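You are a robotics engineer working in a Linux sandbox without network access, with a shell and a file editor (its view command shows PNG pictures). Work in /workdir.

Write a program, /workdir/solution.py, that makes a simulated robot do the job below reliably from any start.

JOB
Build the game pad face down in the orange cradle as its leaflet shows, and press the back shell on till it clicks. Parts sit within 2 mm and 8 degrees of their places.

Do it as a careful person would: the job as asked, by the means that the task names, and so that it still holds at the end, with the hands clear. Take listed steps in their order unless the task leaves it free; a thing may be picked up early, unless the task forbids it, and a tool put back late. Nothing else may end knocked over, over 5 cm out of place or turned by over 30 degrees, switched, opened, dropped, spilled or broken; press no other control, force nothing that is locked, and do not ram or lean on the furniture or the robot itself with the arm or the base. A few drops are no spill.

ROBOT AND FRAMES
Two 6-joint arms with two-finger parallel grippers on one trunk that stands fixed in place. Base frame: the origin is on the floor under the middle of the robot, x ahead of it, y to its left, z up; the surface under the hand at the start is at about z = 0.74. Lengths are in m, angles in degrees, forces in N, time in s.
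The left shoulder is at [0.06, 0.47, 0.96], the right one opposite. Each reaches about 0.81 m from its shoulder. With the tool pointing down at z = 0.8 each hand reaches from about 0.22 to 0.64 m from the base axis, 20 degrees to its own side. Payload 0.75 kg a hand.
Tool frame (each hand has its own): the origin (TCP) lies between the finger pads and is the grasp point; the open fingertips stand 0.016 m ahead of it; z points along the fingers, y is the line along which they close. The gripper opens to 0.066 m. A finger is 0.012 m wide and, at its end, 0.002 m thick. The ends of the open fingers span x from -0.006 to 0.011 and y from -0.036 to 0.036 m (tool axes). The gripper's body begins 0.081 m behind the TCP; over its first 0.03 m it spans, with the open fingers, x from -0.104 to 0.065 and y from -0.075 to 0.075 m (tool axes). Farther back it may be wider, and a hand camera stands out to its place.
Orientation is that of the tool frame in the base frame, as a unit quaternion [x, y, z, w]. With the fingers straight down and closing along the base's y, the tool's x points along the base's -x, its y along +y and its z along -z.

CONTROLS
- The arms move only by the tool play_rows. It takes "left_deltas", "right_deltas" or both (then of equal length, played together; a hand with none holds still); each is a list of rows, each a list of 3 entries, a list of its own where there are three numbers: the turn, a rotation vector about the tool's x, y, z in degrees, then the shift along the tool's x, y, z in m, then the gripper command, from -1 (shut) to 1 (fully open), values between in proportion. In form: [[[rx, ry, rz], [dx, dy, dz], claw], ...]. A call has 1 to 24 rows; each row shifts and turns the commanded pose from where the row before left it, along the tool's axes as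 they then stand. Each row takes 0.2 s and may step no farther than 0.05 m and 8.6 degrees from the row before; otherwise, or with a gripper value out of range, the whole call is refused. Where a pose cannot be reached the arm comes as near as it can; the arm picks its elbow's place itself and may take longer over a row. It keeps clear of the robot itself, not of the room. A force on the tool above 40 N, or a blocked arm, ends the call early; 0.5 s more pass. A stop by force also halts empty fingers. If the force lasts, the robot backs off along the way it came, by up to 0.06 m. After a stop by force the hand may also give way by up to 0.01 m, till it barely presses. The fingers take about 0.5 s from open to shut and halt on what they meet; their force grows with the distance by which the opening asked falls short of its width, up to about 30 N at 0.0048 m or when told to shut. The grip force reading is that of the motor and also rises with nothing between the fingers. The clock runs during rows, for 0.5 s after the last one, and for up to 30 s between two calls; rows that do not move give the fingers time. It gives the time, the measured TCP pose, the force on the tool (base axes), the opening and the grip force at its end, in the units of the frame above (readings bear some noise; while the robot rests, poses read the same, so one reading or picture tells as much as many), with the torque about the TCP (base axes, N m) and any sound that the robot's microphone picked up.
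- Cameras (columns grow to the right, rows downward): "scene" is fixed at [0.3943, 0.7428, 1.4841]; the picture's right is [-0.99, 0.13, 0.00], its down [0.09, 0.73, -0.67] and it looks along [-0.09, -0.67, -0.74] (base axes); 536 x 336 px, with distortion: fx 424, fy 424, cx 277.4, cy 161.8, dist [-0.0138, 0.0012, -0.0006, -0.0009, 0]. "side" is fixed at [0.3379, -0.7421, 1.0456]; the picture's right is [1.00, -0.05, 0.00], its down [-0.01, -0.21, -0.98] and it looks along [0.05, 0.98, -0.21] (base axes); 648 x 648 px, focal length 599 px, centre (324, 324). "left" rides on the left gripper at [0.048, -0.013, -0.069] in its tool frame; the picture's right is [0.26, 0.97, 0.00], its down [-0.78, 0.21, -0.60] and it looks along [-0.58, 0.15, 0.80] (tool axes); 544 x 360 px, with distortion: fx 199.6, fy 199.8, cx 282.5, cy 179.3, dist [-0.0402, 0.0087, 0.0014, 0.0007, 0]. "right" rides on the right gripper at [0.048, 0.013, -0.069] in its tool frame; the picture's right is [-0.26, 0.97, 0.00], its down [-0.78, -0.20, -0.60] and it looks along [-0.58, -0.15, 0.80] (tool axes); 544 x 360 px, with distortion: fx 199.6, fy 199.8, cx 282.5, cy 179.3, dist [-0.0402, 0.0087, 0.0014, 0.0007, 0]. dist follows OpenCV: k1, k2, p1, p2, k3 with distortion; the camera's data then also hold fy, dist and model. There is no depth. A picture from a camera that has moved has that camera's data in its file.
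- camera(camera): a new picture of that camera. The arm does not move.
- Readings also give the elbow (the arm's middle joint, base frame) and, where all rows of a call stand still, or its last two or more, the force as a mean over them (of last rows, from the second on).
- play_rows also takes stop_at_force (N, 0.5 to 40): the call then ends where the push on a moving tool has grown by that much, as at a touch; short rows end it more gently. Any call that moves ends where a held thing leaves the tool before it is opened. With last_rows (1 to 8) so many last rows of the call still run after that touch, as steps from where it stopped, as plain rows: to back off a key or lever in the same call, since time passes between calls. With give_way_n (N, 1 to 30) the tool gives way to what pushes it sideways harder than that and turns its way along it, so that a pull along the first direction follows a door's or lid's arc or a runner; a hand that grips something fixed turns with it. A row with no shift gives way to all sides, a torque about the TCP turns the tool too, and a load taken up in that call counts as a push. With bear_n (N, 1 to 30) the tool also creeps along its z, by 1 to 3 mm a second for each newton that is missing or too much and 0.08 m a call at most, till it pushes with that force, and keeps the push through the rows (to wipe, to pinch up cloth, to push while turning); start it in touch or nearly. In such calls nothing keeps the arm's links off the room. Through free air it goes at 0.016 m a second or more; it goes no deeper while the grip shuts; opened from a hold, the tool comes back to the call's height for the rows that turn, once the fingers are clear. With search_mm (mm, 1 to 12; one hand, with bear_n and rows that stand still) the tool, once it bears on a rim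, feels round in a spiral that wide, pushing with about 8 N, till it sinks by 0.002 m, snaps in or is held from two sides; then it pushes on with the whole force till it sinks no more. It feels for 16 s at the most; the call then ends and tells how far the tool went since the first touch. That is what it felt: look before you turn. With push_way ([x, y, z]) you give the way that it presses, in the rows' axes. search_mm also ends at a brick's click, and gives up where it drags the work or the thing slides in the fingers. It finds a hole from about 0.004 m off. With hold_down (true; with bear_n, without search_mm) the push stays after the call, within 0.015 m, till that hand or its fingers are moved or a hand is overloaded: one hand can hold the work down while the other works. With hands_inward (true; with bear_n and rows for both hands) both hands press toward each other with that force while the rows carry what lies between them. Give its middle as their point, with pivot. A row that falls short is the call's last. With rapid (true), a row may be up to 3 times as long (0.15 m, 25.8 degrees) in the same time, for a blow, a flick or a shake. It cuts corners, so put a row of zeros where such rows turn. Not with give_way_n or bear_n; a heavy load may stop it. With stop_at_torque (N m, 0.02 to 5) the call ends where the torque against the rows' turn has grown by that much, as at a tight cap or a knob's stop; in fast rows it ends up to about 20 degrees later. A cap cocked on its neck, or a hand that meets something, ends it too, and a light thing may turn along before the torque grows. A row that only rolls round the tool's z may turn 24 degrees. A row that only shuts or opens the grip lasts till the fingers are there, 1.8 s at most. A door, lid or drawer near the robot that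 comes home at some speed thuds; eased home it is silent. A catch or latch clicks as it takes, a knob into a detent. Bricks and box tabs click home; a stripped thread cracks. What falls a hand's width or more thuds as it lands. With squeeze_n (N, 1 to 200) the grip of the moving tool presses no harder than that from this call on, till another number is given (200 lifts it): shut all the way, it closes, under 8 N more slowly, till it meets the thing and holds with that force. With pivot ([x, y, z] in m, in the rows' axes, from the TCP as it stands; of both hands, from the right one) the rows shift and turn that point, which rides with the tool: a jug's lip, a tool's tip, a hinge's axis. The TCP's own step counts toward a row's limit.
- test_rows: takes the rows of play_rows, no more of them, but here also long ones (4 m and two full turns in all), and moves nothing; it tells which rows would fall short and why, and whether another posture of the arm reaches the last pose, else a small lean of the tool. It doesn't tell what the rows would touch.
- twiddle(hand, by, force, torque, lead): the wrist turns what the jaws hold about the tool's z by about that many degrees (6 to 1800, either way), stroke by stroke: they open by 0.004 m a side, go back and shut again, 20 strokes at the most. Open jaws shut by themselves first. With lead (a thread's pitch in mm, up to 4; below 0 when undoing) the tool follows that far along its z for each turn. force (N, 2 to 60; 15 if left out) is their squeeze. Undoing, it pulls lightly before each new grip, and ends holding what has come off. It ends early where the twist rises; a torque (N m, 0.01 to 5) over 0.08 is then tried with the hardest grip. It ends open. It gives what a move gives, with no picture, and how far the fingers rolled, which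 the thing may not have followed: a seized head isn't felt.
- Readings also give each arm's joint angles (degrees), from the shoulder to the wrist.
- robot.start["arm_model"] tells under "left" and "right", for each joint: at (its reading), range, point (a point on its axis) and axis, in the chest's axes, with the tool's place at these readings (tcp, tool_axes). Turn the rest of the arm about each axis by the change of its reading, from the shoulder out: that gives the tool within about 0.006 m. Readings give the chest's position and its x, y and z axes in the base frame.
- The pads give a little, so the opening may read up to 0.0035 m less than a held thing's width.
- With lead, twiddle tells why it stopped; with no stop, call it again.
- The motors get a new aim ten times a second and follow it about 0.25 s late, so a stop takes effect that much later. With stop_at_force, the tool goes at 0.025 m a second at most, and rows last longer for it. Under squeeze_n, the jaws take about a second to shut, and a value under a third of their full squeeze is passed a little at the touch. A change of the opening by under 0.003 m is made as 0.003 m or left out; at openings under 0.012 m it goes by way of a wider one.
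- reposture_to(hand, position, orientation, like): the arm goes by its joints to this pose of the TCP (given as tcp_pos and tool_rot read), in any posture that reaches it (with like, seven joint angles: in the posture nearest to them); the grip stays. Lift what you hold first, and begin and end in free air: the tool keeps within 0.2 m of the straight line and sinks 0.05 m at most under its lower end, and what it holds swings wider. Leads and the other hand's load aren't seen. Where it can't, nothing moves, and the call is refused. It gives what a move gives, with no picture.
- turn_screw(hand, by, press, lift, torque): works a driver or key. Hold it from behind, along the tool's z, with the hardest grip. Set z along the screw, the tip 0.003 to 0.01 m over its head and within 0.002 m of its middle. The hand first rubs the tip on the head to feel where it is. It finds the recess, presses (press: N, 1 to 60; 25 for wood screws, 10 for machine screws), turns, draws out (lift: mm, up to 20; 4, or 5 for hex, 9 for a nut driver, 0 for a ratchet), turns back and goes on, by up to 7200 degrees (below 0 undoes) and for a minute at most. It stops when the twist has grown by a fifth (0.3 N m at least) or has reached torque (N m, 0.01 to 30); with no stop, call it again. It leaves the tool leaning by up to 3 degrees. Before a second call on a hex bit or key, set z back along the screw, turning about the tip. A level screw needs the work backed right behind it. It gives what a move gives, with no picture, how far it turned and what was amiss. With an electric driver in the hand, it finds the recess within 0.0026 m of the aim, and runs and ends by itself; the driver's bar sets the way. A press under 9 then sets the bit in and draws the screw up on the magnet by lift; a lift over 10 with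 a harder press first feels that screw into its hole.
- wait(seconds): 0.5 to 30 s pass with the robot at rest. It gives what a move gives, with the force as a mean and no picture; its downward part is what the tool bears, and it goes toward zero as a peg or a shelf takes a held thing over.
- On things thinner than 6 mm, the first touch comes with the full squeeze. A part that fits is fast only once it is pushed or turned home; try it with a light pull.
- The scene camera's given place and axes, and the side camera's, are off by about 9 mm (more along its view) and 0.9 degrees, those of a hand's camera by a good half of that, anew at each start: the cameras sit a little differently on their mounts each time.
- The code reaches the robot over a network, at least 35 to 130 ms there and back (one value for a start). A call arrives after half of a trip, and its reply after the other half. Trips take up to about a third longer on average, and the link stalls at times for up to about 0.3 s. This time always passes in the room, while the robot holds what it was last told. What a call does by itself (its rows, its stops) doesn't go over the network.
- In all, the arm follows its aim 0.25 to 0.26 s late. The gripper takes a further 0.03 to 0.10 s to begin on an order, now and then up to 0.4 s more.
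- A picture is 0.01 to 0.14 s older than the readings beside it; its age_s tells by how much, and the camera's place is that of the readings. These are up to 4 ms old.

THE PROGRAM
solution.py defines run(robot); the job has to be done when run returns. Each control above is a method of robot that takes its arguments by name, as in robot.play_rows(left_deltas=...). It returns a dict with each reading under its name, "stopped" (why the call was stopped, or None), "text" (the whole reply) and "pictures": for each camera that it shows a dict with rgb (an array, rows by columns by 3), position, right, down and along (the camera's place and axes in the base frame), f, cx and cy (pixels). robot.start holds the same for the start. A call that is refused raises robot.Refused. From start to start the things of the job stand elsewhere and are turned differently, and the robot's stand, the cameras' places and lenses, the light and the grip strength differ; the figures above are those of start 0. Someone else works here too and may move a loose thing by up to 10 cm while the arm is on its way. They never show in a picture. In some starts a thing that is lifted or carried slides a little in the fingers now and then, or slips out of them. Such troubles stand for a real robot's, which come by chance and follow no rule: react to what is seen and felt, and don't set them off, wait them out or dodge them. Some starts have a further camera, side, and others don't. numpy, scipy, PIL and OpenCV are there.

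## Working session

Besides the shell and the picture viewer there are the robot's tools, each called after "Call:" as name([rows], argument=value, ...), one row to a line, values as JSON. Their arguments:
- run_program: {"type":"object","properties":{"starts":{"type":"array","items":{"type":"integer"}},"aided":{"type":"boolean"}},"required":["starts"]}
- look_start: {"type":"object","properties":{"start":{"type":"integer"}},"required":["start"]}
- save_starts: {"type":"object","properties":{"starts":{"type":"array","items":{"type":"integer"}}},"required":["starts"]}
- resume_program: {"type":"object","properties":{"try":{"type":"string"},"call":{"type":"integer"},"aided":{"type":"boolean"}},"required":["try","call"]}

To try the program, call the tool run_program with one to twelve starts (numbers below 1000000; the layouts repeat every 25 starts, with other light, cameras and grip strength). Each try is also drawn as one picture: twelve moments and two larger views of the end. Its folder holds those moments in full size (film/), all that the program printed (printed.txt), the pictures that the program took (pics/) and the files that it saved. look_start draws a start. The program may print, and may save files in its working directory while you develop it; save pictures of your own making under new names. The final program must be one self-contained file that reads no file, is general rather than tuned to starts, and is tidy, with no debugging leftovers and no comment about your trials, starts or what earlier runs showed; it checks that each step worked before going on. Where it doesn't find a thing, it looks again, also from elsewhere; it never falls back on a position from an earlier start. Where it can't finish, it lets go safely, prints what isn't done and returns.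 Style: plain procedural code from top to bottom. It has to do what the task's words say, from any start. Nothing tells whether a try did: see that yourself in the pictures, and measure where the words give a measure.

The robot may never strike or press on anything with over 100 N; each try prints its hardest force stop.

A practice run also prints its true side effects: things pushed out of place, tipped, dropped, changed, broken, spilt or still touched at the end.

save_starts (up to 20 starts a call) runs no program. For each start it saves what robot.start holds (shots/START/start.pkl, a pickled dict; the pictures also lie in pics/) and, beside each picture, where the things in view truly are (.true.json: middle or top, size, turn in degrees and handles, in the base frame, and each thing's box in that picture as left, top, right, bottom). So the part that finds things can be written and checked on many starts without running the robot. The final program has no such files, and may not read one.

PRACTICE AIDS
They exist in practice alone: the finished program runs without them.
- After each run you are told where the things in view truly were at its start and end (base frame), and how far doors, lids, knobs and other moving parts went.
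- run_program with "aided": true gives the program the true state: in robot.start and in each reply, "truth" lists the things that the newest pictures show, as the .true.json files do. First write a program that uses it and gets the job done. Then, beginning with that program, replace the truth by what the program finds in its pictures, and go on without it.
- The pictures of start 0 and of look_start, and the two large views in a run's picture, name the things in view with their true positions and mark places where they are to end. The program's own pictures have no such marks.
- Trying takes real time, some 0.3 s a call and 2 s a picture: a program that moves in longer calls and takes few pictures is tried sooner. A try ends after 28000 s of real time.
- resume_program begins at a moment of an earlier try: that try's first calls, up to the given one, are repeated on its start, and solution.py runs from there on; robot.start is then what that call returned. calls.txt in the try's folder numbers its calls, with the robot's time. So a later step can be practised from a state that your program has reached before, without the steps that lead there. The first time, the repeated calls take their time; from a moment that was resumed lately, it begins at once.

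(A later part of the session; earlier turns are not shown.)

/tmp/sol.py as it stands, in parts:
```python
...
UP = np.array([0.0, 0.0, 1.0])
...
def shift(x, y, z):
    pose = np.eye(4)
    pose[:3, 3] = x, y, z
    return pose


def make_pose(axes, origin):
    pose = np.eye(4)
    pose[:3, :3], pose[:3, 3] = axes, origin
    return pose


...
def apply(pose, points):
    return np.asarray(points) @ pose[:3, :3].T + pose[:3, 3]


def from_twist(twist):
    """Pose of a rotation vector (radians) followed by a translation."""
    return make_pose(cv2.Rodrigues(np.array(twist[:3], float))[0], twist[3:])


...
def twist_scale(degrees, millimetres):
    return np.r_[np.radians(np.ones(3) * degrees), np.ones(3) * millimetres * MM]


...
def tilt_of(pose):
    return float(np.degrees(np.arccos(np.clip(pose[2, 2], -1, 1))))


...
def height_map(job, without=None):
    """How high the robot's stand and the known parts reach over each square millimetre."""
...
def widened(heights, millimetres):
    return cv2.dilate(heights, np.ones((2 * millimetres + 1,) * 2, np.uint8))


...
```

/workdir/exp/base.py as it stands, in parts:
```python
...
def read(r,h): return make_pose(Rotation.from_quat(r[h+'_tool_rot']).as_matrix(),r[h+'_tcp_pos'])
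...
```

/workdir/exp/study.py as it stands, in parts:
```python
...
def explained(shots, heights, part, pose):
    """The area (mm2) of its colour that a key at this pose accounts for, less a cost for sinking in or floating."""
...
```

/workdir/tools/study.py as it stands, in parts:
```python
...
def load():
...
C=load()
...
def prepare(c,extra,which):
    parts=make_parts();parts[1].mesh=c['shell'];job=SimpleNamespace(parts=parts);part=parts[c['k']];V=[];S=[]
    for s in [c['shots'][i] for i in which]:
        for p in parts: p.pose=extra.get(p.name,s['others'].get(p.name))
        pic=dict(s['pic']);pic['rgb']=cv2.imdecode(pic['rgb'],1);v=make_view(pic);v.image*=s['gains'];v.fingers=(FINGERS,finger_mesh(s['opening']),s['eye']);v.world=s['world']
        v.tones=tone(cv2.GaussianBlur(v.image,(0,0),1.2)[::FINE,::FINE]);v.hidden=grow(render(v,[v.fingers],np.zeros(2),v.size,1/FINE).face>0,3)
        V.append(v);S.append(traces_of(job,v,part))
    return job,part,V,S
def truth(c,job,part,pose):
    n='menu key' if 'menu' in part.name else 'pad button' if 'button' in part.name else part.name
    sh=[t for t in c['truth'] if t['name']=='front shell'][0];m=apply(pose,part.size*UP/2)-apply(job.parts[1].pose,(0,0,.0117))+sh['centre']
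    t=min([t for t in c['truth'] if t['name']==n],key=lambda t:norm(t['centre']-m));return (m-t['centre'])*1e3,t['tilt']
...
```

```bash
cd /workdir && export OMP_NUM_THREADS=1 OPENBLAS_NUM_THREADS=1 && python tools/build.py final && wc -l solution.py && grep -n "note(\|#dev\|truth" solution.py | head; head -20 solution.py; python -m pyflakes solution.py 2>&1 | head; cat tools/build.py
```

```text
1929 lines
1929 solution.py
from itertools import permutations, product
from types import SimpleNamespace

import cv2
import numpy as np
from scipy.spatial.transform import Rotation

MM = 0.001
TABLE_Z = 0.74
HANDS = ("left", "right")
UP = np.array([0.0, 0.0, 1.0])


# ---------------------------------------------------------------- poses

def rot(axis, degrees):
    c, s = np.cos(np.radians(degrees)), np.sin(np.radians(degrees))
    i, j = {"x": (1, 2), "y": (2, 0), "z": (0, 1)}[axis]
    pose = np.eye(4)
    pose[i, i], pose[i, j], pose[j, i], pose[j, j] = c, -s, s, c
python3.13: No module named pyflakes
import glob,sys,re
def build(final=False,extra=()):
    s="\n\n".join(open(f).read().strip('\n')+"\n" for f in sorted(glob.glob('/workdir/src/*.py'))+list(extra))
    if final: return "".join(l for l in s.splitlines(True) if not l.rstrip().endswith('#dev'))
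    return s+open('/workdir/exp/devhooks.py').read()
if __name__=='__main__':
    s=build('final' in sys.argv,[a for a in sys.argv[1:] if a.endswith('.py')])
    for a in sys.argv[1:]:
        if a.endswith('.pkl'):
            import zlib,base64,pickle,os
            b=open(a,'rb').read();s+=f"import zlib,base64\nRESUME=zlib.decompress(base64.b64decode({base64.b64encode(zlib.compress(b))}))\n"
            t=pickle.loads(b)['reply']['time_s'];L=[l.split() for l in open(os.path.dirname(a)+'/calls.txt') if l[0].isdigit()]
            i=min(range(len(L)),key=lambda i:abs(float(L[i][1])-t)+10*(L[i][3]=='camera'))
            while i+1<len(L) and L[i+1][3]=='camera': i+=1
            print('resume at call',L[i])
    compile(s,'solution.py','exec')
    open('/workdir/solution.py','w').write(s);print(s.count('\n'),'lines')
```

Call:
run_program(starts=[411,412,413,414,415,416,417,418,419,420,421,422])

```text
start 411: the program ran to its end; ended at 601 s after 389 calls; force stops 0; side effects: none; picture: runs/031_start411/film.png
truly, at the start (base frame, m): front shell middle [0.394, 0.083, 0.752], turned -102.0 degrees; direction key middle [0.563, -0.011, 0.747], turned -137.0 degrees; pad button middle [0.583, -0.187, 0.747], turned -128.0 degrees; pad button middle [0.486, -0.212, 0.747], turned 83.0 degrees; pad button middle [0.539, -0.083, 0.747], turned -97.0 degrees; pad button middle [0.615, -0.277, 0.747], turned -32.0 degrees; menu key middle [0.525, -0.18, 0.747], turned -94.0 degrees; menu key middle [0.491, 0.07, 0.747], turned -114.0 degrees; direction contact pad middle [0.287, 0.16, 0.742], turned -76.0 degrees; button contact pad middle [0.249, 0.026, 0.748], turned -80.0 degrees; menu contact pad middle [0.266, -0.049, 0.75], turned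 -86.0 degrees; pad circuit board middle [0.268, -0.2, 0.753], turned -100.0 degrees; back shell middle [0.367, -0.147, 0.748], turned -82.0 degrees; clock oscillator middle [0.415, -0.375, 0.751], turned -90.0 degrees; program chip middle [0.47, -0.375, 0.749], turned -90.0 degrees; relay middle [0.415, -0.44, 0.758], turned -90.0 degrees
truly, at the end (base frame, m): front shell middle [0.463, -0.065, 0.763], turned -90.0 degrees; direction key middle [0.463, -0.11, 0.755], turned 180.0 degrees; pad button middle [0.472, -0.01, 0.755], turned -29.0 degrees; pad button middle [0.473, -0.03, 0.755], turned -89.0 degrees; pad button middle [0.453, -0.011, 0.755], turned -85.0 degrees; pad button middle [0.453, -0.03, 0.755], turned -18.0 degrees; menu key middle [0.452, -0.056, 0.755], turned -90.0 degrees; menu key middle [0.452, -0.075, 0.755], turned -91.0 degrees; direction contact pad middle [0.463, -0.111, 0.765], turned -90.0 degrees; button contact pad middle [0.463, -0.02, 0.765], turned 90.0 degrees; menu contact pad middle [0.458, -0.066, 0.765], turned -90.0 degrees; pad circuit board middle [0.463, -0.065, 0.772], turned -90.0 degrees; back shell middle [0.463, -0.065, 0.774], turned 90.0 degrees; relay middle [0.415, -0.44, 0.758], turned -90.0 degrees; memory module middle [0.36, -0.535, 0.757], turned -90.0 degrees; clock oscillator middle [0.415, -0.375, 0.751], turned -90.0 degrees
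The game pad is built and its back shell has clicked home.

start 412: the program ran to its end; ended at 741 s after 471 calls; force stops 0; side effects: none; picture: runs/031_start412/film.png
truly, at the start (base frame, m): front shell middle [0.461, 0.302, 0.752], turned 92.0 degrees; direction key middle [0.541, -0.029, 0.747], turned -41.0 degrees; pad button middle [0.506, -0.112, 0.747], turned 167.0 degrees; pad button middle [0.354, 0.097, 0.747], turned 46.0 degrees; pad button middle [0.377, 0.048, 0.747], turned 2.0 degrees; pad button middle [0.274, -0.178, 0.747], turned 129.0 degrees; menu key middle [0.533, 0.126, 0.747], turned -149.0 degrees; menu key middle [0.441, -0.159, 0.747], turned -54.0 degrees; direction contact pad middle [0.383, 0.254, 0.742], turned -92.0 degrees; button contact pad middle [0.365, 0.176, 0.742], turned -54.0 degrees; menu contact pad middle [0.232, 0.035, 0.742], turned -91.0 degrees; pad circuit board middle [0.298, -0.056, 0.751], turned -92.0 degrees; back shell middle [0.37, -0.068, 0.748], turned -88.0 degrees; pink cloth middle [0.466, 0.483, 0.759], its own corners [[0.438, 0.444, 0.741], [0.393, 0.515, 0.76], [0.396, 0.457, 0.757], [0.597, 0.419, 0.757]], 23% lying open; clock oscillator middle [0.415, -0.275, 0.751], turned -90.0 degrees; program chip middle [0.47, -0.275, 0.749], turned -90.0 degrees
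truly, at the end (base frame, m): front shell middle [0.463, 0.035, 0.763], turned -90.0 degrees; direction key middle [0.463, -0.01, 0.755], turned -90.0 degrees; pad button middle [0.473, 0.09, 0.755], turned 66.0 degrees; pad button middle [0.473, 0.07, 0.755], turned -68.0 degrees; pad button middle [0.453, 0.09, 0.755], turned 22.0 degrees; pad button middle [0.453, 0.07, 0.755], turned -85.0 degrees; menu key middle [0.452, 0.025, 0.755], turned -90.0 degrees; menu key middle [0.452, 0.045, 0.755], turned 90.0 degrees; direction contact pad middle [0.463, -0.01, 0.765], turned 90.0 degrees; button contact pad middle [0.463, 0.08, 0.765], turned -90.0 degrees; menu contact pad middle [0.458, 0.035, 0.765], turned -90.0 degrees; pad circuit board middle [0.463, 0.035, 0.772], turned -90.0 degrees; back shell middle [0.463, 0.035, 0.774], turned -90.0 degrees; memory module middle [0.36, -0.435, 0.757], turned -90.0 degrees; memory module middle [0.415, -0.435, 0.757], turned -90.0 degrees; relay middle [0.415, -0.34, 0.758], turned -90.0 degrees
The game pad is built and its back shell has clicked home.

start 413: the program ran to its end; ended at 603 s after 413 calls; force stops 0; side effects: none; picture: runs/031_start413/film.png
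truly, at the start (base frame, m): front shell middle [0.355, 0.13, 0.752], turned -79.0 degrees; direction key middle [0.358, 0.373, 0.747], turned -156.0 degrees; pad button middle [0.551, -0.134, 0.747], turned 45.0 degrees; pad button middle [0.54, 0.06, 0.747], turned -138.0 degrees; pad button middle [0.485, 0.223, 0.747], turned -123.0 degrees; pad button middle [0.483, -0.112, 0.747], turned 178.0 degrees; menu key middle [0.426, 0.156, 0.747], turned 35.0 degrees; menu key middle [0.48, 0.278, 0.747], turned 13.0 degrees; direction contact pad middle [0.358, 0.314, 0.742], turned -87.0 degrees; button contact pad middle [0.249, 0.161, 0.742], turned -90.0 degrees; menu contact pad middle [0.272, 0.038, 0.748], turned -80.0 degrees; pad circuit board middle [0.267, -0.093, 0.753], turned -85.0 degrees; back shell middle [0.374, -0.083, 0.748], turned -85.0 degrees; clock oscillator middle [0.415, -0.275, 0.751], turned -90.0 degrees; pink cloth middle [0.466, 0.483, 0.759], its own corners [[0.438, 0.444, 0.741], [0.393, 0.515, 0.76], [0.396, 0.457, 0.757], [0.597, 0.419, 0.757]], 23% lying open; program chip middle [0.47, -0.275, 0.749], turned -90.0 degrees
truly, at the end (base frame, m): front shell middle [0.463, 0.035, 0.763], turned -90.0 degrees; direction key middle [0.463, -0.01, 0.755], turned 90.0 degrees; pad button middle [0.473, 0.09, 0.755], turned -90.0 degrees; pad button middle [0.473, 0.07, 0.755], turned -155.0 degrees; pad button middle [0.453, 0.091, 0.755], turned -148.0 degrees; pad button middle [0.453, 0.071, 0.755], turned -128.0 degrees; menu key middle [0.452, 0.045, 0.755], turned 90.0 degrees; menu key middle [0.452, 0.026, 0.755], turned 90.0 degrees; direction contact pad middle [0.463, -0.009, 0.765], turned 90.0 degrees; button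 contact pad middle [0.463, 0.08, 0.765], turned -90.0 degrees; menu contact pad middle [0.458, 0.036, 0.765], turned -90.0 degrees; pad circuit board middle [0.463, 0.036, 0.772], turned -90.0 degrees; back shell middle [0.463, 0.035, 0.774], turned -90.0 degrees; memory module middle [0.36, -0.435, 0.757], turned -90.0 degrees; memory module middle [0.415, -0.435, 0.757], turned -90.0 degrees; relay middle [0.415, -0.34, 0.758], turned -90.0 degrees
The game pad is built and its back shell has clicked home.

start 414: the program ran to its end; ended at 681 s after 429 calls; force stops 0; side effects: none; picture: runs/031_start414/film.png
truly, at the start (base frame, m): front shell middle [0.353, 0.037, 0.752], turned -94.0 degrees; direction key middle [0.367, 0.205, 0.747], turned -52.0 degrees; pad button middle [0.465, -0.236, 0.747], turned -170.0 degrees; pad button middle [0.551, 0.041, 0.747], turned 2.0 degrees; pad button middle [0.531, -0.226, 0.747], turned 50.0 degrees; pad button middle [0.515, -0.266, 0.747], turned -106.0 degrees; menu key middle [0.54, 0.243, 0.747], turned -14.0 degrees; menu key middle [0.223, -0.057, 0.747], turned -116.0 degrees; direction contact pad middle [0.26, 0.121, 0.748], turned -90.0 degrees; button contact pad middle [0.272, 0.045, 0.748], turned -87.0 degrees; menu contact pad middle [0.254, -0.011, 0.742], turned -88.0 degrees; pad circuit board middle [0.273, -0.18, 0.753], turned -90.0 degrees; back shell middle [0.352, -0.189, 0.748], turned -96.0 degrees; pink cloth middle [0.466, 0.383, 0.759], its own corners [[0.438, 0.344, 0.741], [0.393, 0.415, 0.76], [0.396, 0.357, 0.757], [0.597, 0.319, 0.757]], 23% lying open; clock oscillator middle [0.415, -0.375, 0.751], turned -90.0 degrees
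truly, at the end (base frame, m): front shell middle [0.463, -0.065, 0.763], turned -90.0 degrees; direction key middle [0.463, -0.111, 0.755], turned -90.0 degrees; pad button middle [0.473, -0.011, 0.755], turned 77.0 degrees; pad button middle [0.473, -0.031, 0.755], turned 7.0 degrees; pad button middle [0.453, -0.01, 0.755], turned -69.0 degrees; pad button middle [0.453, -0.031, 0.755], turned -113.0 degrees; menu key middle [0.452, -0.075, 0.755], turned -90.0 degrees; menu key middle [0.452, -0.056, 0.755], turned 90.0 degrees; direction contact pad middle [0.462, -0.111, 0.765], turned -90.0 degrees; button contact pad middle [0.463, -0.02, 0.765], turned 90.0 degrees; menu contact pad middle [0.457, -0.065, 0.765], turned -90.0 degrees; pad circuit board middle [0.463, -0.065, 0.772], turned -90.0 degrees; back shell middle [0.463, -0.065, 0.774], turned 90.0 degrees; relay middle [0.415, -0.44, 0.758], turned -90.0 degrees; memory module middle [0.36, -0.535, 0.757], turned -90.0 degrees; clock oscillator middle [0.415, -0.375, 0.751], turned -90.0 degrees
The game pad is built and its back shell has clicked home.

start 415: the program ran to its end; ended at 676 s after 426 calls; force stops 0; side effects: none; picture: runs/031_start415/film.png
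truly, at the start (base frame, m): front shell middle [0.391, 0.276, 0.752], turned 160.0 degrees; direction key middle [0.638, 0.055, 0.747], turned 26.0 degrees; pad button middle [0.662, -0.095, 0.747], turned -105.0 degrees; pad button middle [0.625, -0.123, 0.747], turned -149.0 degrees; pad button middle [0.657, -0.18, 0.747], turned 29.0 degrees; pad button middle [0.436, -0.212, 0.747], turned -136.0 degrees; menu key middle [0.491, 0.149, 0.747], turned -105.0 degrees; menu key middle [0.468, 0.187, 0.747], turned -153.0 degrees; direction contact pad middle [0.425, 0.133, 0.742], turned -67.0 degrees; button contact pad middle [0.411, 0.059, 0.742], turned -69.0 degrees; menu contact pad middle [0.321, 0.01, 0.75], turned -126.0 degrees; pad circuit board middle [0.313, -0.117, 0.753], turned -86.0 degrees; back shell middle [0.405, -0.069, 0.748], turned -94.0 degrees; pink cloth middle [0.516, 0.433, 0.759], its own corners [[0.488, 0.394, 0.741], [0.443, 0.465, 0.76], [0.446, 0.407, 0.757], [0.647, 0.369, 0.757]], 23% lying open; clock oscillator middle [0.465, -0.325, 0.751], turned -90.0 degrees
truly, at the end (base frame, m): front shell middle [0.513, -0.015, 0.763], turned -90.0 degrees; direction key middle [0.512, -0.06, 0.755], turned 180.0 degrees; pad button middle [0.522, 0.04, 0.755], turned -39.0 degrees; pad button middle [0.522, 0.02, 0.755], turned -157.0 degrees; pad button middle [0.503, 0.04, 0.755], turned 48.0 degrees; pad button middle [0.503, 0.019, 0.755], turned 1.0 degrees; menu key middle [0.502, -0.006, 0.755], turned -89.0 degrees; menu key middle [0.501, -0.025, 0.755], turned -90.0 degrees; direction contact pad middle [0.513, -0.061, 0.765], turned 90.0 degrees; button contact pad middle [0.513, 0.029, 0.765], turned -90.0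 degrees; menu contact pad middle [0.508, -0.015, 0.765], turned -90.0 degrees; pad circuit board middle [0.512, -0.016, 0.772], turned -90.0 degrees; back shell middle [0.513, -0.015, 0.774], turned -90.0 degrees; memory module middle [0.41, -0.485, 0.757], turned -90.0 degrees; relay middle [0.465, -0.39, 0.758], turned -90.0 degrees; memory module middle [0.465, -0.485, 0.757], turned -90.0 degrees
The game pad is built and its back shell has clicked home.

start 416: the program ran to its end; ended at 580 s after 424 calls; force stops 0; side effects: none; picture: runs/031_start416/film.png
truly, at the start (base frame, m): front shell middle [0.417, 0.173, 0.752], turned 143.0 degrees; direction key middle [0.617, -0.079, 0.747], turned -121.0 degrees; pad button middle [0.591, -0.246, 0.747], turned 166.0 degrees; pad button middle [0.619, -0.162, 0.747], turned -44.0 degrees; pad button middle [0.284, -0.094, 0.747], turned -12.0 degrees; pad button middle [0.446, -0.3, 0.747], turned -87.0 degrees; menu key middle [0.427, -0.075, 0.747], turned -25.0 degrees; menu key middle [0.515, -0.243, 0.747], turned 105.0 degrees; direction contact pad middle [0.411, 0.026, 0.742], turned -101.0 degrees; button contact pad middle [0.331, -0.026, 0.75], turned -95.0 degrees; menu contact pad middle [0.323, -0.095, 0.75], turned -90.0 degrees; pad circuit board middle [0.317, -0.265, 0.753], turned -88.0 degrees; back shell middle [0.393, -0.209, 0.748], turned -90.0 degrees; clock oscillator middle [0.465, -0.425, 0.751], turned -90.0 degrees; program chip middle [0.52, -0.425, 0.749], turned -90.0 degrees; relay middle [0.465, -0.49, 0.758], turned -90.0 degrees
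truly, at the end (base frame, m): front shell middle [0.513, -0.115, 0.763], turned -90.0 degrees; direction key middle [0.512, -0.16, 0.755], turned -180.0 degrees; pad button middle [0.522, -0.06, 0.755], turned -164.0 degrees; pad button middle [0.522, -0.081, 0.755], turned -35.0 degrees; pad button middle [0.502, -0.061, 0.755], turned -154.0 degrees; pad button middle [0.503, -0.081, 0.755], turned 50.0 degrees; menu key middle [0.501, -0.106, 0.755], turned -90.0 degrees; menu key middle [0.501, -0.125, 0.755], turned 90.0 degrees; direction contact pad middle [0.513, -0.16, 0.765], turned -90.0 degrees; button contact pad middle [0.513, -0.07, 0.765], turned -90.0 degrees; menu contact pad middle [0.508, -0.115, 0.765], turned -90.0 degrees; pad circuit board middle [0.512, -0.116, 0.772], turned -90.0 degrees; back shell middle [0.513, -0.115, 0.774], turned 90.0 degrees; contact cleaner can middle [0.333, 0.565, 0.792], turned -90.0 degrees; clock oscillator middle [0.465, -0.425, 0.751], turned -90.0 degrees; relay middle [0.465, -0.49, 0.758], turned -90.0 degrees
The game pad is built and its back shell has clicked home.

start 417: the program ran to its end; ended at 722 s after 465 calls; force stops 0; side effects: none; picture: runs/031_start417/film.png
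truly, at the start (base frame, m): front shell middle [0.345, 0.008, 0.752], turned 88.0 degrees; direction key middle [0.415, 0.051, 0.747], turned -64.0 degrees; pad button middle [0.554, 0.041, 0.747], turned 30.0 degrees; pad button middle [0.555, 0.004, 0.747], turned 176.0 degrees; pad button middle [0.261, -0.288, 0.747], turned 32.0 degrees; pad button middle [0.57, -0.041, 0.747], turned -125.0 degrees; menu key middle [0.47, 0.153, 0.747], turned 139.0 degrees; menu key middle [0.414, -0.083, 0.747], turned -144.0 degrees; direction contact pad middle [0.363, 0.147, 0.742], turned -88.0 degrees; button contact pad middle [0.271, 0.01, 0.749], turned -90.0 degrees; menu contact pad middle [0.35, -0.128, 0.742], turned -106.0 degrees; pad circuit board middle [0.26, -0.181, 0.753], turned -89.0 degrees; back shell middle [0.406, -0.232, 0.748], turned -150.0 degrees; clock oscillator middle [0.415, -0.375, 0.751], turned -90.0 degrees; program chip middle [0.47, -0.375, 0.749], turned -90.0 degrees; relay middle [0.415, -0.44, 0.758], turned -90.0 degrees
truly, at the end (base frame, m): front shell middle [0.463, -0.065, 0.763], turned -90.0 degrees; direction key middle [0.463, -0.11, 0.755], turned 0.0 degrees; pad button middle [0.473, -0.01, 0.755], turned 16.0 degrees; pad button middle [0.473, -0.03, 0.755], turned 133.0 degrees; pad button middle [0.453, -0.01, 0.755], turned -149.0 degrees; pad button middle [0.453, -0.03, 0.755], turned -83.0 degrees; menu key middle [0.451, -0.075, 0.755], turned 90.0 degrees; menu key middle [0.452, -0.056, 0.755], turned -90.0 degrees; direction contact pad middle [0.462, -0.11, 0.765], turned -89.0 degrees; button contact pad middle [0.463, -0.02, 0.765], turned 90.0 degrees; menu contact pad middle [0.458, -0.065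, 0.765], turned -90.0 degrees; pad circuit board middle [0.462, -0.066, 0.772], turned -90.0 degrees; back shell middle [0.463, -0.065, 0.774], turned 90.0 degrees; relay middle [0.415, -0.44, 0.758], turned -90.0 degrees; memory module middle [0.36, -0.535, 0.757], turned -90.0 degrees; clock oscillator middle [0.415, -0.375, 0.751], turned -90.0 degrees
The game pad is built and its back shell has clicked home.

start 418: the program ran to its end; ended at 668 s after 427 calls; force stops 0; side effects: none; picture: runs/031_start418/film.png
truly, at the start (base frame, m): front shell middle [0.46, 0.216, 0.752], turned -118.0 degrees; direction key middle [0.583, 0.049, 0.747], turned -19.0 degrees; pad button middle [0.292, 0.0, 0.747], turned -74.0 degrees; pad button middle [0.609, -0.053, 0.747], turned 175.0 degrees; pad button middle [0.463, -0.205, 0.747], turned 166.0 degrees; pad button middle [0.497, -0.177, 0.747], turned 17.0 degrees; menu key middle [0.577, 0.161, 0.747], turned 21.0 degrees; menu key middle [0.52, -0.138, 0.747], turned -74.0 degrees; direction contact pad middle [0.321, 0.145, 0.742], turned -115.0 degrees; button contact pad middle [0.339, 0.061, 0.742], turned -74.0 degrees; menu contact pad middle [0.25, 0.087, 0.747], turned -110.0 degrees; pad circuit board middle [0.279, -0.114, 0.753], turned -101.0 degrees; back shell middle [0.375, -0.11, 0.748], turned -81.0 degrees; pink cloth middle [0.466, 0.433, 0.759], its own corners [[0.438, 0.394, 0.741], [0.393, 0.465, 0.76], [0.396, 0.407, 0.757], [0.597, 0.369, 0.757]], 23% lying open; clock oscillator middle [0.415, -0.325, 0.751], turned -90.0 degrees; leaflet middle [0.738, 0.035, 0.873], turned -90.0 degrees
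truly, at the end (base frame, m): front shell middle [0.463, -0.015, 0.763], turned -90.0 degrees; direction key middle [0.463, -0.06, 0.755], turned 0.0 degrees; pad button middle [0.473, 0.04, 0.755], turned 33.0 degrees; pad button middle [0.473, 0.02, 0.755], turned 137.0 degrees; pad button middle [0.452, 0.04, 0.755], turned 15.0 degrees; pad button middle [0.452, 0.02, 0.755], turned -57.0 degrees; menu key middle [0.452, -0.025, 0.755], turned -90.0 degrees; menu key middle [0.452, -0.006, 0.755], turned -90.0 degrees; direction contact pad middle [0.463, -0.06, 0.765], turned -90.0 degrees; button contact pad middle [0.463, 0.03, 0.765], turned 90.0 degrees; menu contact pad middle [0.458, -0.016, 0.765], turned -89.0 degrees; pad circuit board middle [0.463, -0.016, 0.772], turned -90.0 degrees; back shell middle [0.463, -0.015, 0.774], turned -90.0 degrees; memory module middle [0.36, -0.485, 0.757], turned -90.0 degrees; relay middle [0.415, -0.39, 0.758], turned -90.0 degrees; memory module middle [0.415, -0.485, 0.757], turned -90.0 degrees
The game pad is built and its back shell has clicked home.

start 419: the program ran to its end; ended at 650 s after 425 calls; force stops 0; side effects: none; picture: runs/031_start419/film.png
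truly, at the start (base frame, m): front shell middle [0.444, 0.005, 0.752], turned 45.0 degrees; direction key middle [0.54, 0.189, 0.747], turned -56.0 degrees; pad button middle [0.613, -0.128, 0.747], turned 52.0 degrees; pad button middle [0.53, -0.306, 0.747], turned 89.0 degrees; pad button middle [0.416, -0.142, 0.747], turned 2.0 degrees; pad button middle [0.487, -0.268, 0.747], turned -3.0 degrees; menu key middle [0.297, -0.008, 0.747], turned -2.0 degrees; menu key middle [0.582, -0.212, 0.747], turned 69.0 degrees; direction contact pad middle [0.375, 0.141, 0.742], turned -78.0 degrees; button contact pad middle [0.305, 0.034, 0.749], turned -94.0 degrees; menu contact pad middle [0.366, -0.111, 0.742], turned -96.0 degrees; pad circuit board middle [0.302, -0.21, 0.752], turned -94.0 degrees; back shell middle [0.406, -0.253, 0.748], turned -95.0 degrees; clock oscillator middle [0.465, -0.425, 0.751], turned -90.0 degrees; relay middle [0.465, -0.49, 0.758], turned -90.0 degrees; program chip middle [0.52, -0.425, 0.749], turned -90.0 degrees
truly, at the end (base frame, m): front shell middle [0.513, -0.115, 0.763], turned -90.0 degrees; direction key middle [0.513, -0.161, 0.755], turned -90.0 degrees; pad button middle [0.522, -0.06, 0.755], turned 122.0 degrees; pad button middle [0.523, -0.08, 0.755], turned -146.0 degrees; pad button middle [0.503, -0.06, 0.755], turned -8.0 degrees; pad button middle [0.503, -0.081, 0.755], turned -103.0 degrees; menu key middle [0.501, -0.125, 0.755], turned -90.0 degrees; menu key middle [0.501, -0.106, 0.755], turned 90.0 degrees; direction contact pad middle [0.513, -0.16, 0.765], turned -90.0 degrees; button contact pad middle [0.512, -0.07, 0.765], turned 90.0 degrees; menu contact pad middle [0.507, -0.115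, 0.765], turned -91.0 degrees; pad circuit board middle [0.512, -0.115, 0.772], turned -90.0 degrees; back shell middle [0.513, -0.115, 0.774], turned 90.0 degrees; contact cleaner can middle [0.333, 0.565, 0.792], turned -90.0 degrees; clock oscillator middle [0.465, -0.425, 0.751], turned -90.0 degrees; relay middle [0.465, -0.49, 0.758], turned -90.0 degrees
The game pad is built and its back shell has clicked home.

start 420: the program ran to its end; ended at 744 s after 469 calls; force stops 0; side effects: none; picture: runs/031_start420/film.png
truly, at the start (base frame, m): front shell middle [0.405, 0.075, 0.752], turned -82.0 degrees; direction key middle [0.609, -0.013, 0.747], turned 116.0 degrees; pad button middle [0.36, -0.17, 0.747], turned 151.0 degrees; pad button middle [0.588, -0.166, 0.747], turned -76.0 degrees; pad button middle [0.59, 0.146, 0.747], turned 145.0 degrees; pad button middle [0.561, -0.215, 0.747], turned -72.0 degrees; menu key middle [0.61, 0.186, 0.747], turned -107.0 degrees; menu key middle [0.427, 0.274, 0.747], turned -78.0 degrees; direction contact pad middle [0.401, 0.22, 0.742], turned -65.0 degrees; button contact pad middle [0.299, 0.077, 0.748], turned -93.0 degrees; menu contact pad middle [0.33, 0.019, 0.749], turned -99.0 degrees; pad circuit board middle [0.298, -0.14, 0.751], turned -98.0 degrees; back shell middle [0.413, -0.12, 0.748], turned -90.0 degrees; clock oscillator middle [0.465, -0.325, 0.751], turned -90.0 degrees; pink cloth middle [0.516, 0.433, 0.759], its own corners [[0.488, 0.394, 0.741], [0.443, 0.465, 0.76], [0.446, 0.407, 0.757], [0.647, 0.369, 0.757]], 23% lying open
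truly, at the end (base frame, m): front shell middle [0.513, -0.015, 0.763], turned -90.0 degrees; direction key middle [0.512, -0.06, 0.755], turned -90.0 degrees; pad button middle [0.523, 0.04, 0.755], turned -93.0 degrees; pad button middle [0.523, 0.019, 0.755], turned -39.0 degrees; pad button middle [0.503, 0.039, 0.755], turned 124.0 degrees; pad button middle [0.503, 0.019, 0.755], turned -45.0 degrees; menu key middle [0.501, -0.025, 0.755], turned 90.0 degrees; menu key middle [0.502, -0.006, 0.755], turned 92.0 degrees; direction contact pad middle [0.512, -0.061, 0.765], turned -90.0 degrees; button contact pad middle [0.512, 0.029, 0.765], turned 90.0 degrees; menu contact pad middle [0.507, -0.016, 0.765], turned -90.0 degrees; pad circuit board middle [0.513, -0.016, 0.772], turned -90.0 degrees; back shell middle [0.513, -0.015, 0.774], turned -90.0 degrees; memory module middle [0.41, -0.485, 0.757], turned -90.0 degrees; relay middle [0.465, -0.39, 0.758], turned -90.0 degrees; memory module middle [0.465, -0.485, 0.757], turned -90.0 degrees
The game pad is built and its back shell has clicked home.

start 421: the program ran to its end; ended at 599 s after 420 calls; force stops 0; side effects: none; picture: runs/031_start421/film.png
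truly, at the start (base frame, m): front shell middle [0.486, 0.17, 0.752], turned -78.0 degrees; direction key middle [0.428, 0.013, 0.747], turned -172.0 degrees; pad button middle [0.602, -0.042, 0.747], turned -136.0 degrees; pad button middle [0.277, -0.065, 0.747], turned 64.0 degrees; pad button middle [0.633, -0.091, 0.747], turned 153.0 degrees; pad button middle [0.277, -0.147, 0.747], turned -44.0 degrees; menu key middle [0.407, -0.048, 0.747], turned -76.0 degrees; menu key middle [0.622, -0.128, 0.747], turned -49.0 degrees; direction contact pad middle [0.36, 0.152, 0.742], turned -68.0 degrees; button contact pad middle [0.33, 0.034, 0.75], turned -127.0 degrees; menu contact pad middle [0.332, -0.044, 0.75], turned -106.0 degrees; pad circuit board middle [0.323, -0.18, 0.753], turned -90.0 degrees; back shell middle [0.423, -0.174, 0.748], turned -68.0 degrees; clock oscillator middle [0.465, -0.375, 0.751], turned -90.0 degrees; program chip middle [0.52, -0.375, 0.749], turned -90.0 degrees; relay middle [0.465, -0.44, 0.758], turned -90.0 degrees
truly, at the end (base frame, m): front shell middle [0.513, -0.065, 0.763], turned -90.0 degrees; direction key middle [0.513, -0.11, 0.755], turned -180.0 degrees; pad button middle [0.523, -0.01, 0.755], turned -169.0 degrees; pad button middle [0.522, -0.031, 0.755], turned -68.0 degrees; pad button middle [0.503, -0.01, 0.755], turned 176.0 degrees; pad button middle [0.503, -0.03, 0.755], turned 108.0 degrees; menu key middle [0.501, -0.075, 0.755], turned -90.0 degrees; menu key middle [0.502, -0.056, 0.755], turned -90.0 degrees; direction contact pad middle [0.513, -0.11, 0.765], turned 90.0 degrees; button contact pad middle [0.513, -0.02, 0.765], turned 90.0 degrees; menu contact pad middle [0.508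, -0.065, 0.765], turned -90.0 degrees; pad circuit board middle [0.513, -0.065, 0.772], turned -90.0 degrees; back shell middle [0.513, -0.065, 0.774], turned -90.0 degrees; memory module middle [0.41, -0.535, 0.757], turned -90.0 degrees; relay middle [0.465, -0.44, 0.758], turned -90.0 degrees; contact cleaner can middle [0.333, 0.615, 0.792], turned -90.0 degrees
The game pad is built and its back shell has clicked home.

start 422: the program ran to its end; ended at 602 s after 429 calls; force stops 0; side effects: none; picture: runs/031_start422/film.png
truly, at the start (base frame, m): front shell middle [0.371, -0.034, 0.752], turned -98.0 degrees; direction key middle [0.464, 0.058, 0.747], turned -103.0 degrees; pad button middle [0.468, -0.273, 0.747], turned -151.0 degrees; pad button middle [0.228, -0.323, 0.747], turned -176.0 degrees; pad button middle [0.535, -0.094, 0.747], turned 85.0 degrees; pad button middle [0.532, -0.322, 0.747], turned -76.0 degrees; menu key middle [0.418, 0.137, 0.747], turned -118.0 degrees; menu key middle [0.461, 0.176, 0.747], turned -10.0 degrees; direction contact pad middle [0.326, 0.108, 0.742], turned -61.0 degrees; button contact pad middle [0.287, -0.002, 0.748], turned -81.0 degrees; menu contact pad middle [0.25, -0.092, 0.746], turned -100.0 degrees; pad circuit board middle [0.248, -0.216, 0.751], turned -85.0 degrees; back shell middle [0.346, -0.247, 0.748], turned -87.0 degrees; clock oscillator middle [0.415, -0.425, 0.751], turned -90.0 degrees; relay middle [0.415, -0.49, 0.758], turned -90.0 degrees; program chip middle [0.47, -0.425, 0.749], turned -90.0 degrees
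truly, at the end (base frame, m): front shell middle [0.463, -0.115, 0.763], turned -90.0 degrees; direction key middle [0.462, -0.16, 0.755], turned 179.0 degrees; pad button middle [0.472, -0.06, 0.755], turned -27.0 degrees; pad button middle [0.473, -0.08, 0.755], turned 48.0 degrees; pad button middle [0.453, -0.06, 0.755], turned 83.0 degrees; pad button middle [0.453, -0.08, 0.755], turned -15.0 degrees; menu key middle [0.452, -0.106, 0.755], turned -90.0 degrees; menu key middle [0.452, -0.125, 0.755], turned -89.0 degrees; direction contact pad middle [0.463, -0.161, 0.765], turned -90.0 degrees; button contact pad middle [0.463, -0.07, 0.765], turned -89.0 degrees; menu contact pad middle [0.457, -0.116, 0.765], turned -90.0 degrees; pad circuit board middle [0.462, -0.116, 0.772], turned -90.0 degrees; back shell middle [0.463, -0.115, 0.774], turned -90.0 degrees; contact cleaner can middle [0.283, 0.565, 0.792], turned -90.0 degrees; clock oscillator middle [0.415, -0.425, 0.751], turned -90.0 degrees; relay middle [0.415, -0.49, 0.758], turned -90.0 degrees
The game pad is built and its back shell has clicked home.
```

```bash
cd /workdir && export OMP_NUM_THREADS=1 OPENBLAS_NUM_THREADS=1 && cp solution.py exp/final031.py && cp -r src exp/src031 && python tools/study.py "[0,1,2]" "[1,5,9,20,40,44]" /tmp/a.png
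```

```text
1 direct sc764 e[-1,-1,-4] tilt 40/152 7s <<< | 5 direct sc369 e[2,-1,-5] tilt 34/66 7s <<<
9 direct sc703 e[0,-1,2] tilt 38/156 8s <<< | 20 direct sc449 e[0,0,-10] tilt 10/180 6s <<<
40 direct sc620 e[1,1,-3] tilt 20/160 9s <<< | 44 direct sc-61 e[-14,-53,-22] tilt 11/0 6s <<<
```

View /tmp/a.png

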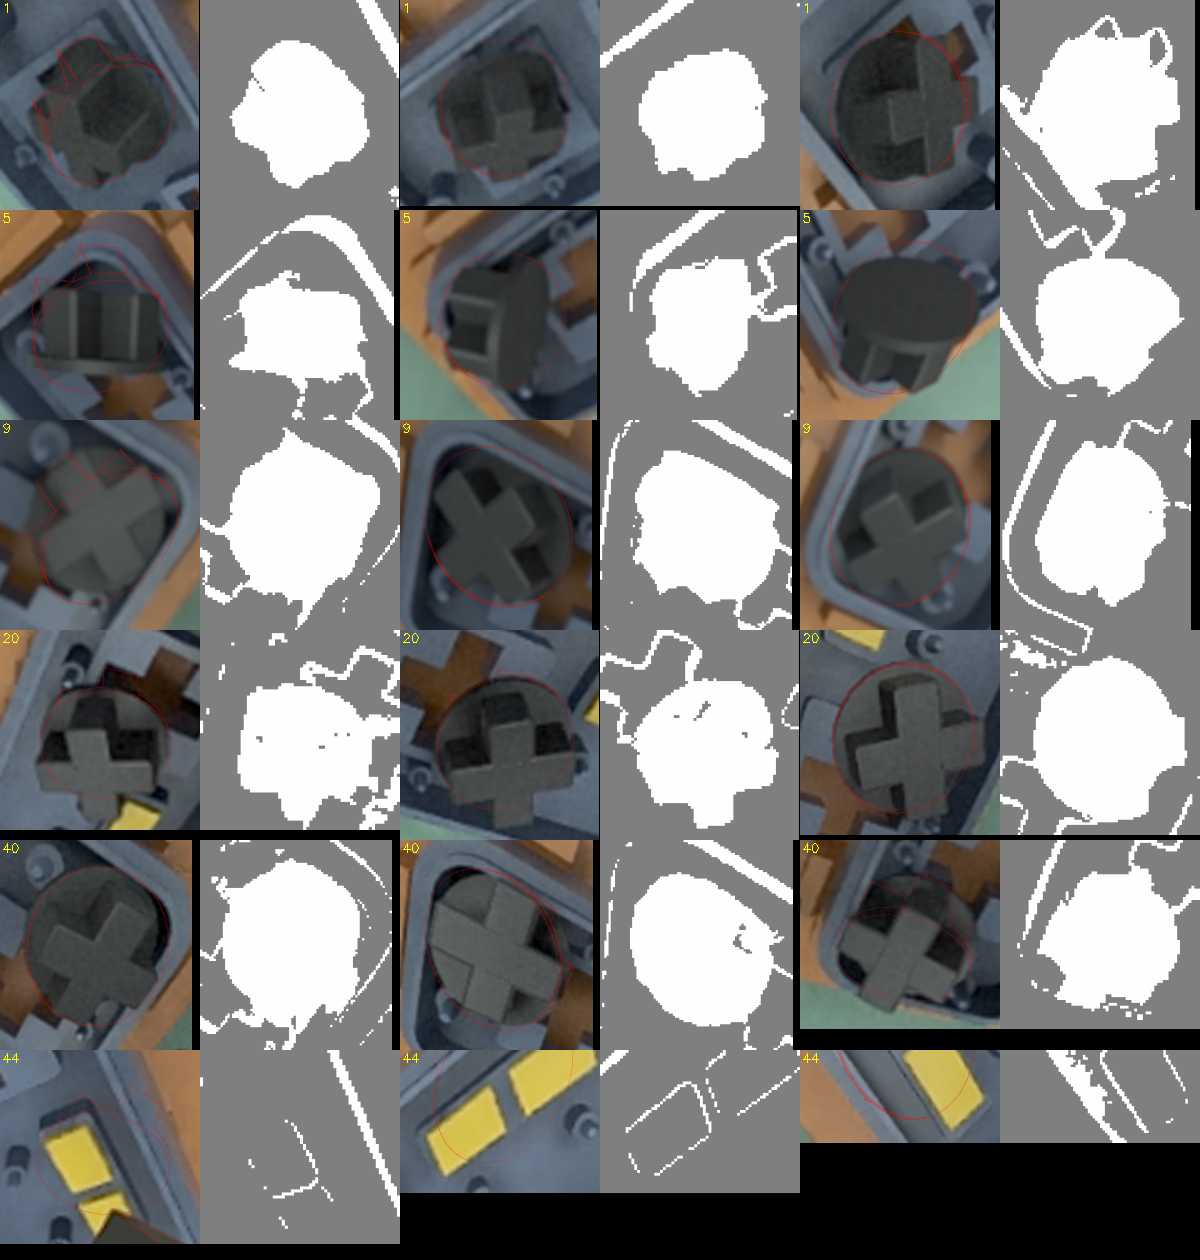

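```bash
cd /workdir && export OMP_NUM_THREADS=1 OPENBLAS_NUM_THREADS=1 && cat > /tmp/t1.py <<'EOF'
import sys
exec(open('/workdir/tools/study.py').read())
E=pickle.load(open('/workdir/exp/st_poses.pkl','rb'))
for k in (1,5,9,20,40):
    c=C[k];extra={n:T for kk,(r,n,T) in E.items() if r==c['run'] and kk<k};job,part,V,S=prepare(c,extra,[0,1,2])
    heights=height_map(job,part);heights=-widened(-heights,1),widened(heights,6)
    e,tt=truth(c,job,part,E[k][2]);mid=apply(E[k][2],part.size*UP/2)-e/1e3
    dice,down=np.random.default_rng(0),shift(*-part.size*UP/2)
    rated=lambda p:(explained(S,heights,part,p@down),p)
    T=[t for t in Rotation.random(4000,dice).as_matrix() if abs(np.degrees(np.arccos(t[2,2]))-tt)<12][:120]
    tries=[rated(make_pose(t,mid)) for t in T];s0=max(t[0] for t in tries)
    for count, step in zip(np.geomspace(10, 2, 40).astype(int), np.geomspace(0.5, 0.1, 40)):
        tries = sorted(tries, key=lambda entry: -entry[0])[:count]
        for _ in range(2):
            tries = [max(entry, rated(entry[1] @ from_twist(step * dice.normal(0, twist_scale(14, 1.8)))), key=lambda entry: entry[0]) for entry in tries]
    print(k,'found',round(explained(S,heights,part,E[k][2])),'near truth',round(s0),round(tries[0][0]),round(tilt_of(tries[0][1])),tt,truth(c,job,part,tries[0][1]@down)[0].round())
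for k in (17,44):
    c=C[k];job,part,V,S=prepare(c,{},[0,1,2]);print(k,part.name,c['spot'][:3,3].round(3),[(t['name'],np.round(t['centre'],3)) for t in c['truth'] if t['name'] in('direction key','pad button')])
EOF
python /tmp/t1.py
```

```text
1 found 764 near truth 664 774 152 152 [ 0. -0. -1.]
5 found 369 near truth 333 490 67 66 [-0.  0.  0.]
9 found 703 near truth 620 715 161 156 [-0. -1.  2.]
20 found 449 near truth 632 717 178 180 [-1. -1.  1.]
40 found 620 near truth 570 641 158 160 [1. 0. 0.]
17 orange button [0.52 0.11 0.74] [('direction key', array([ 0.51, -0.03,  0.77])), ('pad button', array([0.64, 0.07, 0.75])), ('pad button', array([ 0.45, -0.17,  0.75])), ('pad button', array([0.61, 0.03, 0.75])), ('pad button', array([0.61, 0.13, 0.75]))]
44 direction key [ 0.47 -0.04  0.74] [('direction key', array([0.46, 0.09, 0.77])), ('pad button', array([ 0.55, -0.17,  0.75])), ('pad button', array([0.47, 0.19, 0.75])), ('pad button', array([ 0.54, -0.1 ,  0.75])), ('pad button', array([ 0.5 , -0.12,  0.75]))]
```

```bash
cd /workdir && cat tools/plancases.py; echo -----; cat exp/drops2.py; echo -----; cat tools/dropsum.py; echo ----; cat exp/devhooks.py
```

```text
exec(open('/workdir/tools/off.py').read())
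C=pickle.load(open('/workdir/exp/cases.pkl','rb'))
def case(k):
    global RESUME
    d,i,c,T=C[k];RESUME=open(f'/workdir/runs/{d}/ck_{i}.pkl','rb').read();job=resumed(None);p=job.parts[i];p.upset=p.touched=True;job.stumps[:]=False;job.failed=[]
    suppose(job,p,where(job.shell)@T,variance(1,1));return job,p
if sys.argv[0].endswith('plancases.py'):
  for k in map(int,sys.argv[1:]) if sys.argv[1:] else range(len(C)):
    job,p=case(k);t=time.time();DEV.notes.clear();make_plan(job,p)
    print(k,C[k][0][:3]+C[k][0][9:],C[k][2],(apply(C[k][3],p.size*UP/2)*1e3).round().astype(int).tolist(),' '.join(DEV.notes[-1].split(' q ')[0].split()[2:]).replace('array','') if DEV.notes else None,f"{time.time()-t:.0f}s")
-----
_feed_in = feed_in
_D = SimpleNamespace(dropped=set(), rng=None)
def feed_in(job, arm, part, seat):
    if _D.rng is None: _D.rng = np.random.default_rng(int(job.robot.start["pictures"]["left"]["rgb"].sum()))
    if part.kind == "key" and part.name not in _D.dropped:
        _D.dropped.add(part.name)
        if _D.rng.random() < 0.6:
            target = shift(seat[0, 3] + _D.rng.uniform(-.02, .02), _D.rng.uniform(-.018, .018), seat[2, 3]) @ rot("z", yaw_of(seat))
            nudge(job, arm, tool_for(part, where(job.shell) @ seat, part.gate + 22))
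            nudge(job, arm, tool_for(part, where(job.shell) @ target, part.gate + 28))
            take_readings(job, job.robot.play_rows(**{arm.hand + "_deltas": [[[0, 0, 0], [0, 0, 0], claw_for(arm.opening + 0.008)]]}))
            note("FORCED DROP", part.name, where(part)[:3, 3] * 1e3)
            play(job, arm, [arm.command])
            raise Dropped
    return _feed_in(job, arm, part, seat)
def assemble(job):
    while still_to_do(job):
        part = still_to_do(job)[0]
        if part.kind == "pad": return
        if not part.tries: checkpoint(job, part)
        part.tries += 1
        if part.tries > 10 or not search(job, part):
            note("GAVE UP", part.name); print("gave up", part.name)
            return
        advance(job, part)
-----
import re,glob,sys
for f in sorted(glob.glob(f'/workdir/runs/{sys.argv[1]}_*/notes.txt')):
    L=open(f).read().split('\n');cur=None;out=[]
    for l in L:
        m=re.match(r'\[(\d+)\] (.*)',l)
        if not m: continue
        c,t=m[1],m[2]
        if t.startswith('====='): cur=None
        if t.startswith('FORCED'):
            cur=[f"{c} {t[12:].split('[')[0]}"];out.append(cur)
        elif cur is not None:
            if t.startswith('LOST'): cur.append(t[t.find('TRUE'):] if 'TRUE' in t else '')
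            elif t.startswith('plan'):
                s='p'+re.search(r'tilt (\d+)',t)[1]+'/'+str(int(float(re.search(r'cost ([\d.]+)',t)[1])))
                if not cur[-1].startswith('p'): cur.append(s)
                else: cur[-1]=s
            elif t.startswith('MOVED'): cur.append('M')
            elif t.startswith('FAILED'): cur.append('F'+c)
            elif t.startswith('closed'): cur.append('c')
            elif t.startswith('put down'): cur.append('D')
            elif t.startswith('at gate'): cur.append('g')
            elif t.startswith('RESULT'): cur.append(('shell' if 'front shell' in t else '')+('OK' if 'True' in t else 'no'))
            elif t.startswith(('GAVE','WEDGED','STILL','STOP')): cur.append(t[:7]+c)
    for o in out: print(f.split('/')[3][4:],' '.join(o)[:260])
----


import pickle as _pickle, time as _time, os as _os, traceback as _tb
np.set_printoptions(precision=2, suppress=True, linewidth=200)
DEV = SimpleNamespace(calls=[], notes=[], leads=[], fits=[], replay=False, hook=None, job=None)
_U = np.array([57.296] * 3 + [1e3] * 3)
def note(*a):
    s = f"[{len(DEV.calls)}] " + " ".join(f"{x:.2f}" if isinstance(x, (float, np.floating)) else str(x) for x in a)
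    DEV.notes.append(s)
def note_fit(what, job, view, part, fit, pose):
    if DEV.hook: DEV.hook(what, job, view, part, fit, pose)
    if fit is None: return note("  " + what, part.name, "none")
    note("  " + what, part.name, f"s{fit.share:.2f} q{fit.quality:.2f} n{fit.count} t{fit.tint:.2f} d{norm(fit.pose[:3, 3]):.2f}", to_twist(inverse(pose) @ fit.pose) * _U)
    DEV.fits.append(dict(call=len(DEV.calls), what=what, name=part.name, hand=view.arm.hand, q=view.arm.q, eye=view.arm.eye, held=getattr(load_of(job, view.arm), 'name', None), fit=vars(fit), prior=pose, opening=view.arm.opening, gains=view.arm.gains, world=world_in(view), others={p.name: where(p) for p in job.parts if p.pose is not None}))
def note_lead(arm, step, miss):
    DEV.leads.append((arm.hand, arm.q, joints_for(arm.hand, arm.command), step, miss, len(DEV.calls)))
RESUME = None
def _truth(part):
    n = {'circuit board': 'pad circuit board'}.get(part.name, 'menu key' if 'menu key' in part.name else 'pad button' if part.name.endswith('button') else part.name)
    T = [t for t in (DEV.calls[-1][2].get('truth') or []) if t['name'] == n] if DEV.calls and not isinstance(DEV.calls[-1][2], str) else []
    return min(T, key=lambda t: norm(t['centre'] - where(part)[:3, 3])) if T and part.pose is not None else None
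def truth_of(part):
    t = _truth(part)
    return f"TRUE {[round(x * 1e3) for x in t['centre']]} y{t['yaw']:.0f} t{t['tilt']}" if t else ""
def true_done(part):
    t = _truth(part)
    return bool(t) and t['foot_top_z'][0] < .7535 + (part.seat[2, 3] if part.kind != 'shell' else 0) and t['tilt'] < 8 and t['foot_top_z'][0] > .745
def checkpoint(job, part):
    note("=====", part.name, "t", job.reply["time_s"])
    if not DEV.replay:
        d = dict(vars(job)); d.pop("robot"); d["reply"] = dict(job.reply); d["bare"] = np.packbits(job.bare)
        _pickle.dump(d, open(f"ck_{job.parts.index(part) if 0 else [p.name for p in job.parts].index(part.name)}.pkl", "wb"))
def resumed(robot):
    if RESUME is None: return None
    d = _pickle.loads(RESUME); d["bare"] = np.unpackbits(d["bare"]).reshape(MAP_SIZE) > 0
    DEV.job = SimpleNamespace(robot=robot, **d)
    for p, n in zip(DEV.job.parts, make_parts()):
        for k, v in vars(n).items():
            if k in KINDS[n.kind] or k == "grips" or not hasattr(p, k) or k == "mesh" and p.kind != "shell": setattr(p, k, v)
        if not hasattr(p.mesh, "light"): p.mesh.light = 1.0
    if not hasattr(DEV.job, "riders"): DEV.job.riders = []
    return DEV.job
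_begin, _look_round = begin, look_round
def begin(robot):
    DEV.job = resumed(robot) or _begin(robot)
    return DEV.job
def look_round(job):
    return RESUME is not None or _look_round(job)
class _Rec:
    def __init__(s, robot): s.r = robot; s.start = robot.start; s.Refused = robot.Refused
    def __getattr__(s, name):
        def f(**kw):
            try: r = getattr(s.r, name)(**kw)
            except s.r.Refused as e:
                DEV.calls.append((name, kw, str(e))); note("REFUSED", name, e); raise
            c = dict(r)
            if c.get('pictures'): c['pictures'] = {k: {**p, 'rgb': cv2.imencode('.png', p['rgb'])[1]} for k, p in c['pictures'].items()}
            DEV.calls.append((name, kw, c))
            odd = [l for l in r.get('text', '').split('\n') if name != 'camera' and 'every row' not in l and not l.startswith(('time_s', 'left', 'right', 'chest', 'stops so far'))]
            if odd: note("TEXT", name, " | ".join(odd)[:300])
            return r
        return f
_run = run
def run(robot):
    t = _time.time(); c = _time.process_time()
    try: _run(_Rec(robot))
    except Exception:
        note(_tb.format_exc()); raise
    finally:
        if not DEV.replay:
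            note("real", _time.time() - t, "cpu", _time.process_time() - c)
            open('notes.txt', 'w').write("\n".join(DEV.notes) + "\n")
            _pickle.dump(dict(start=dict(robot.start), calls=DEV.calls, leads=DEV.leads, fits=DEV.fits, resume=RESUME), open('log.pkl', 'wb'))
```

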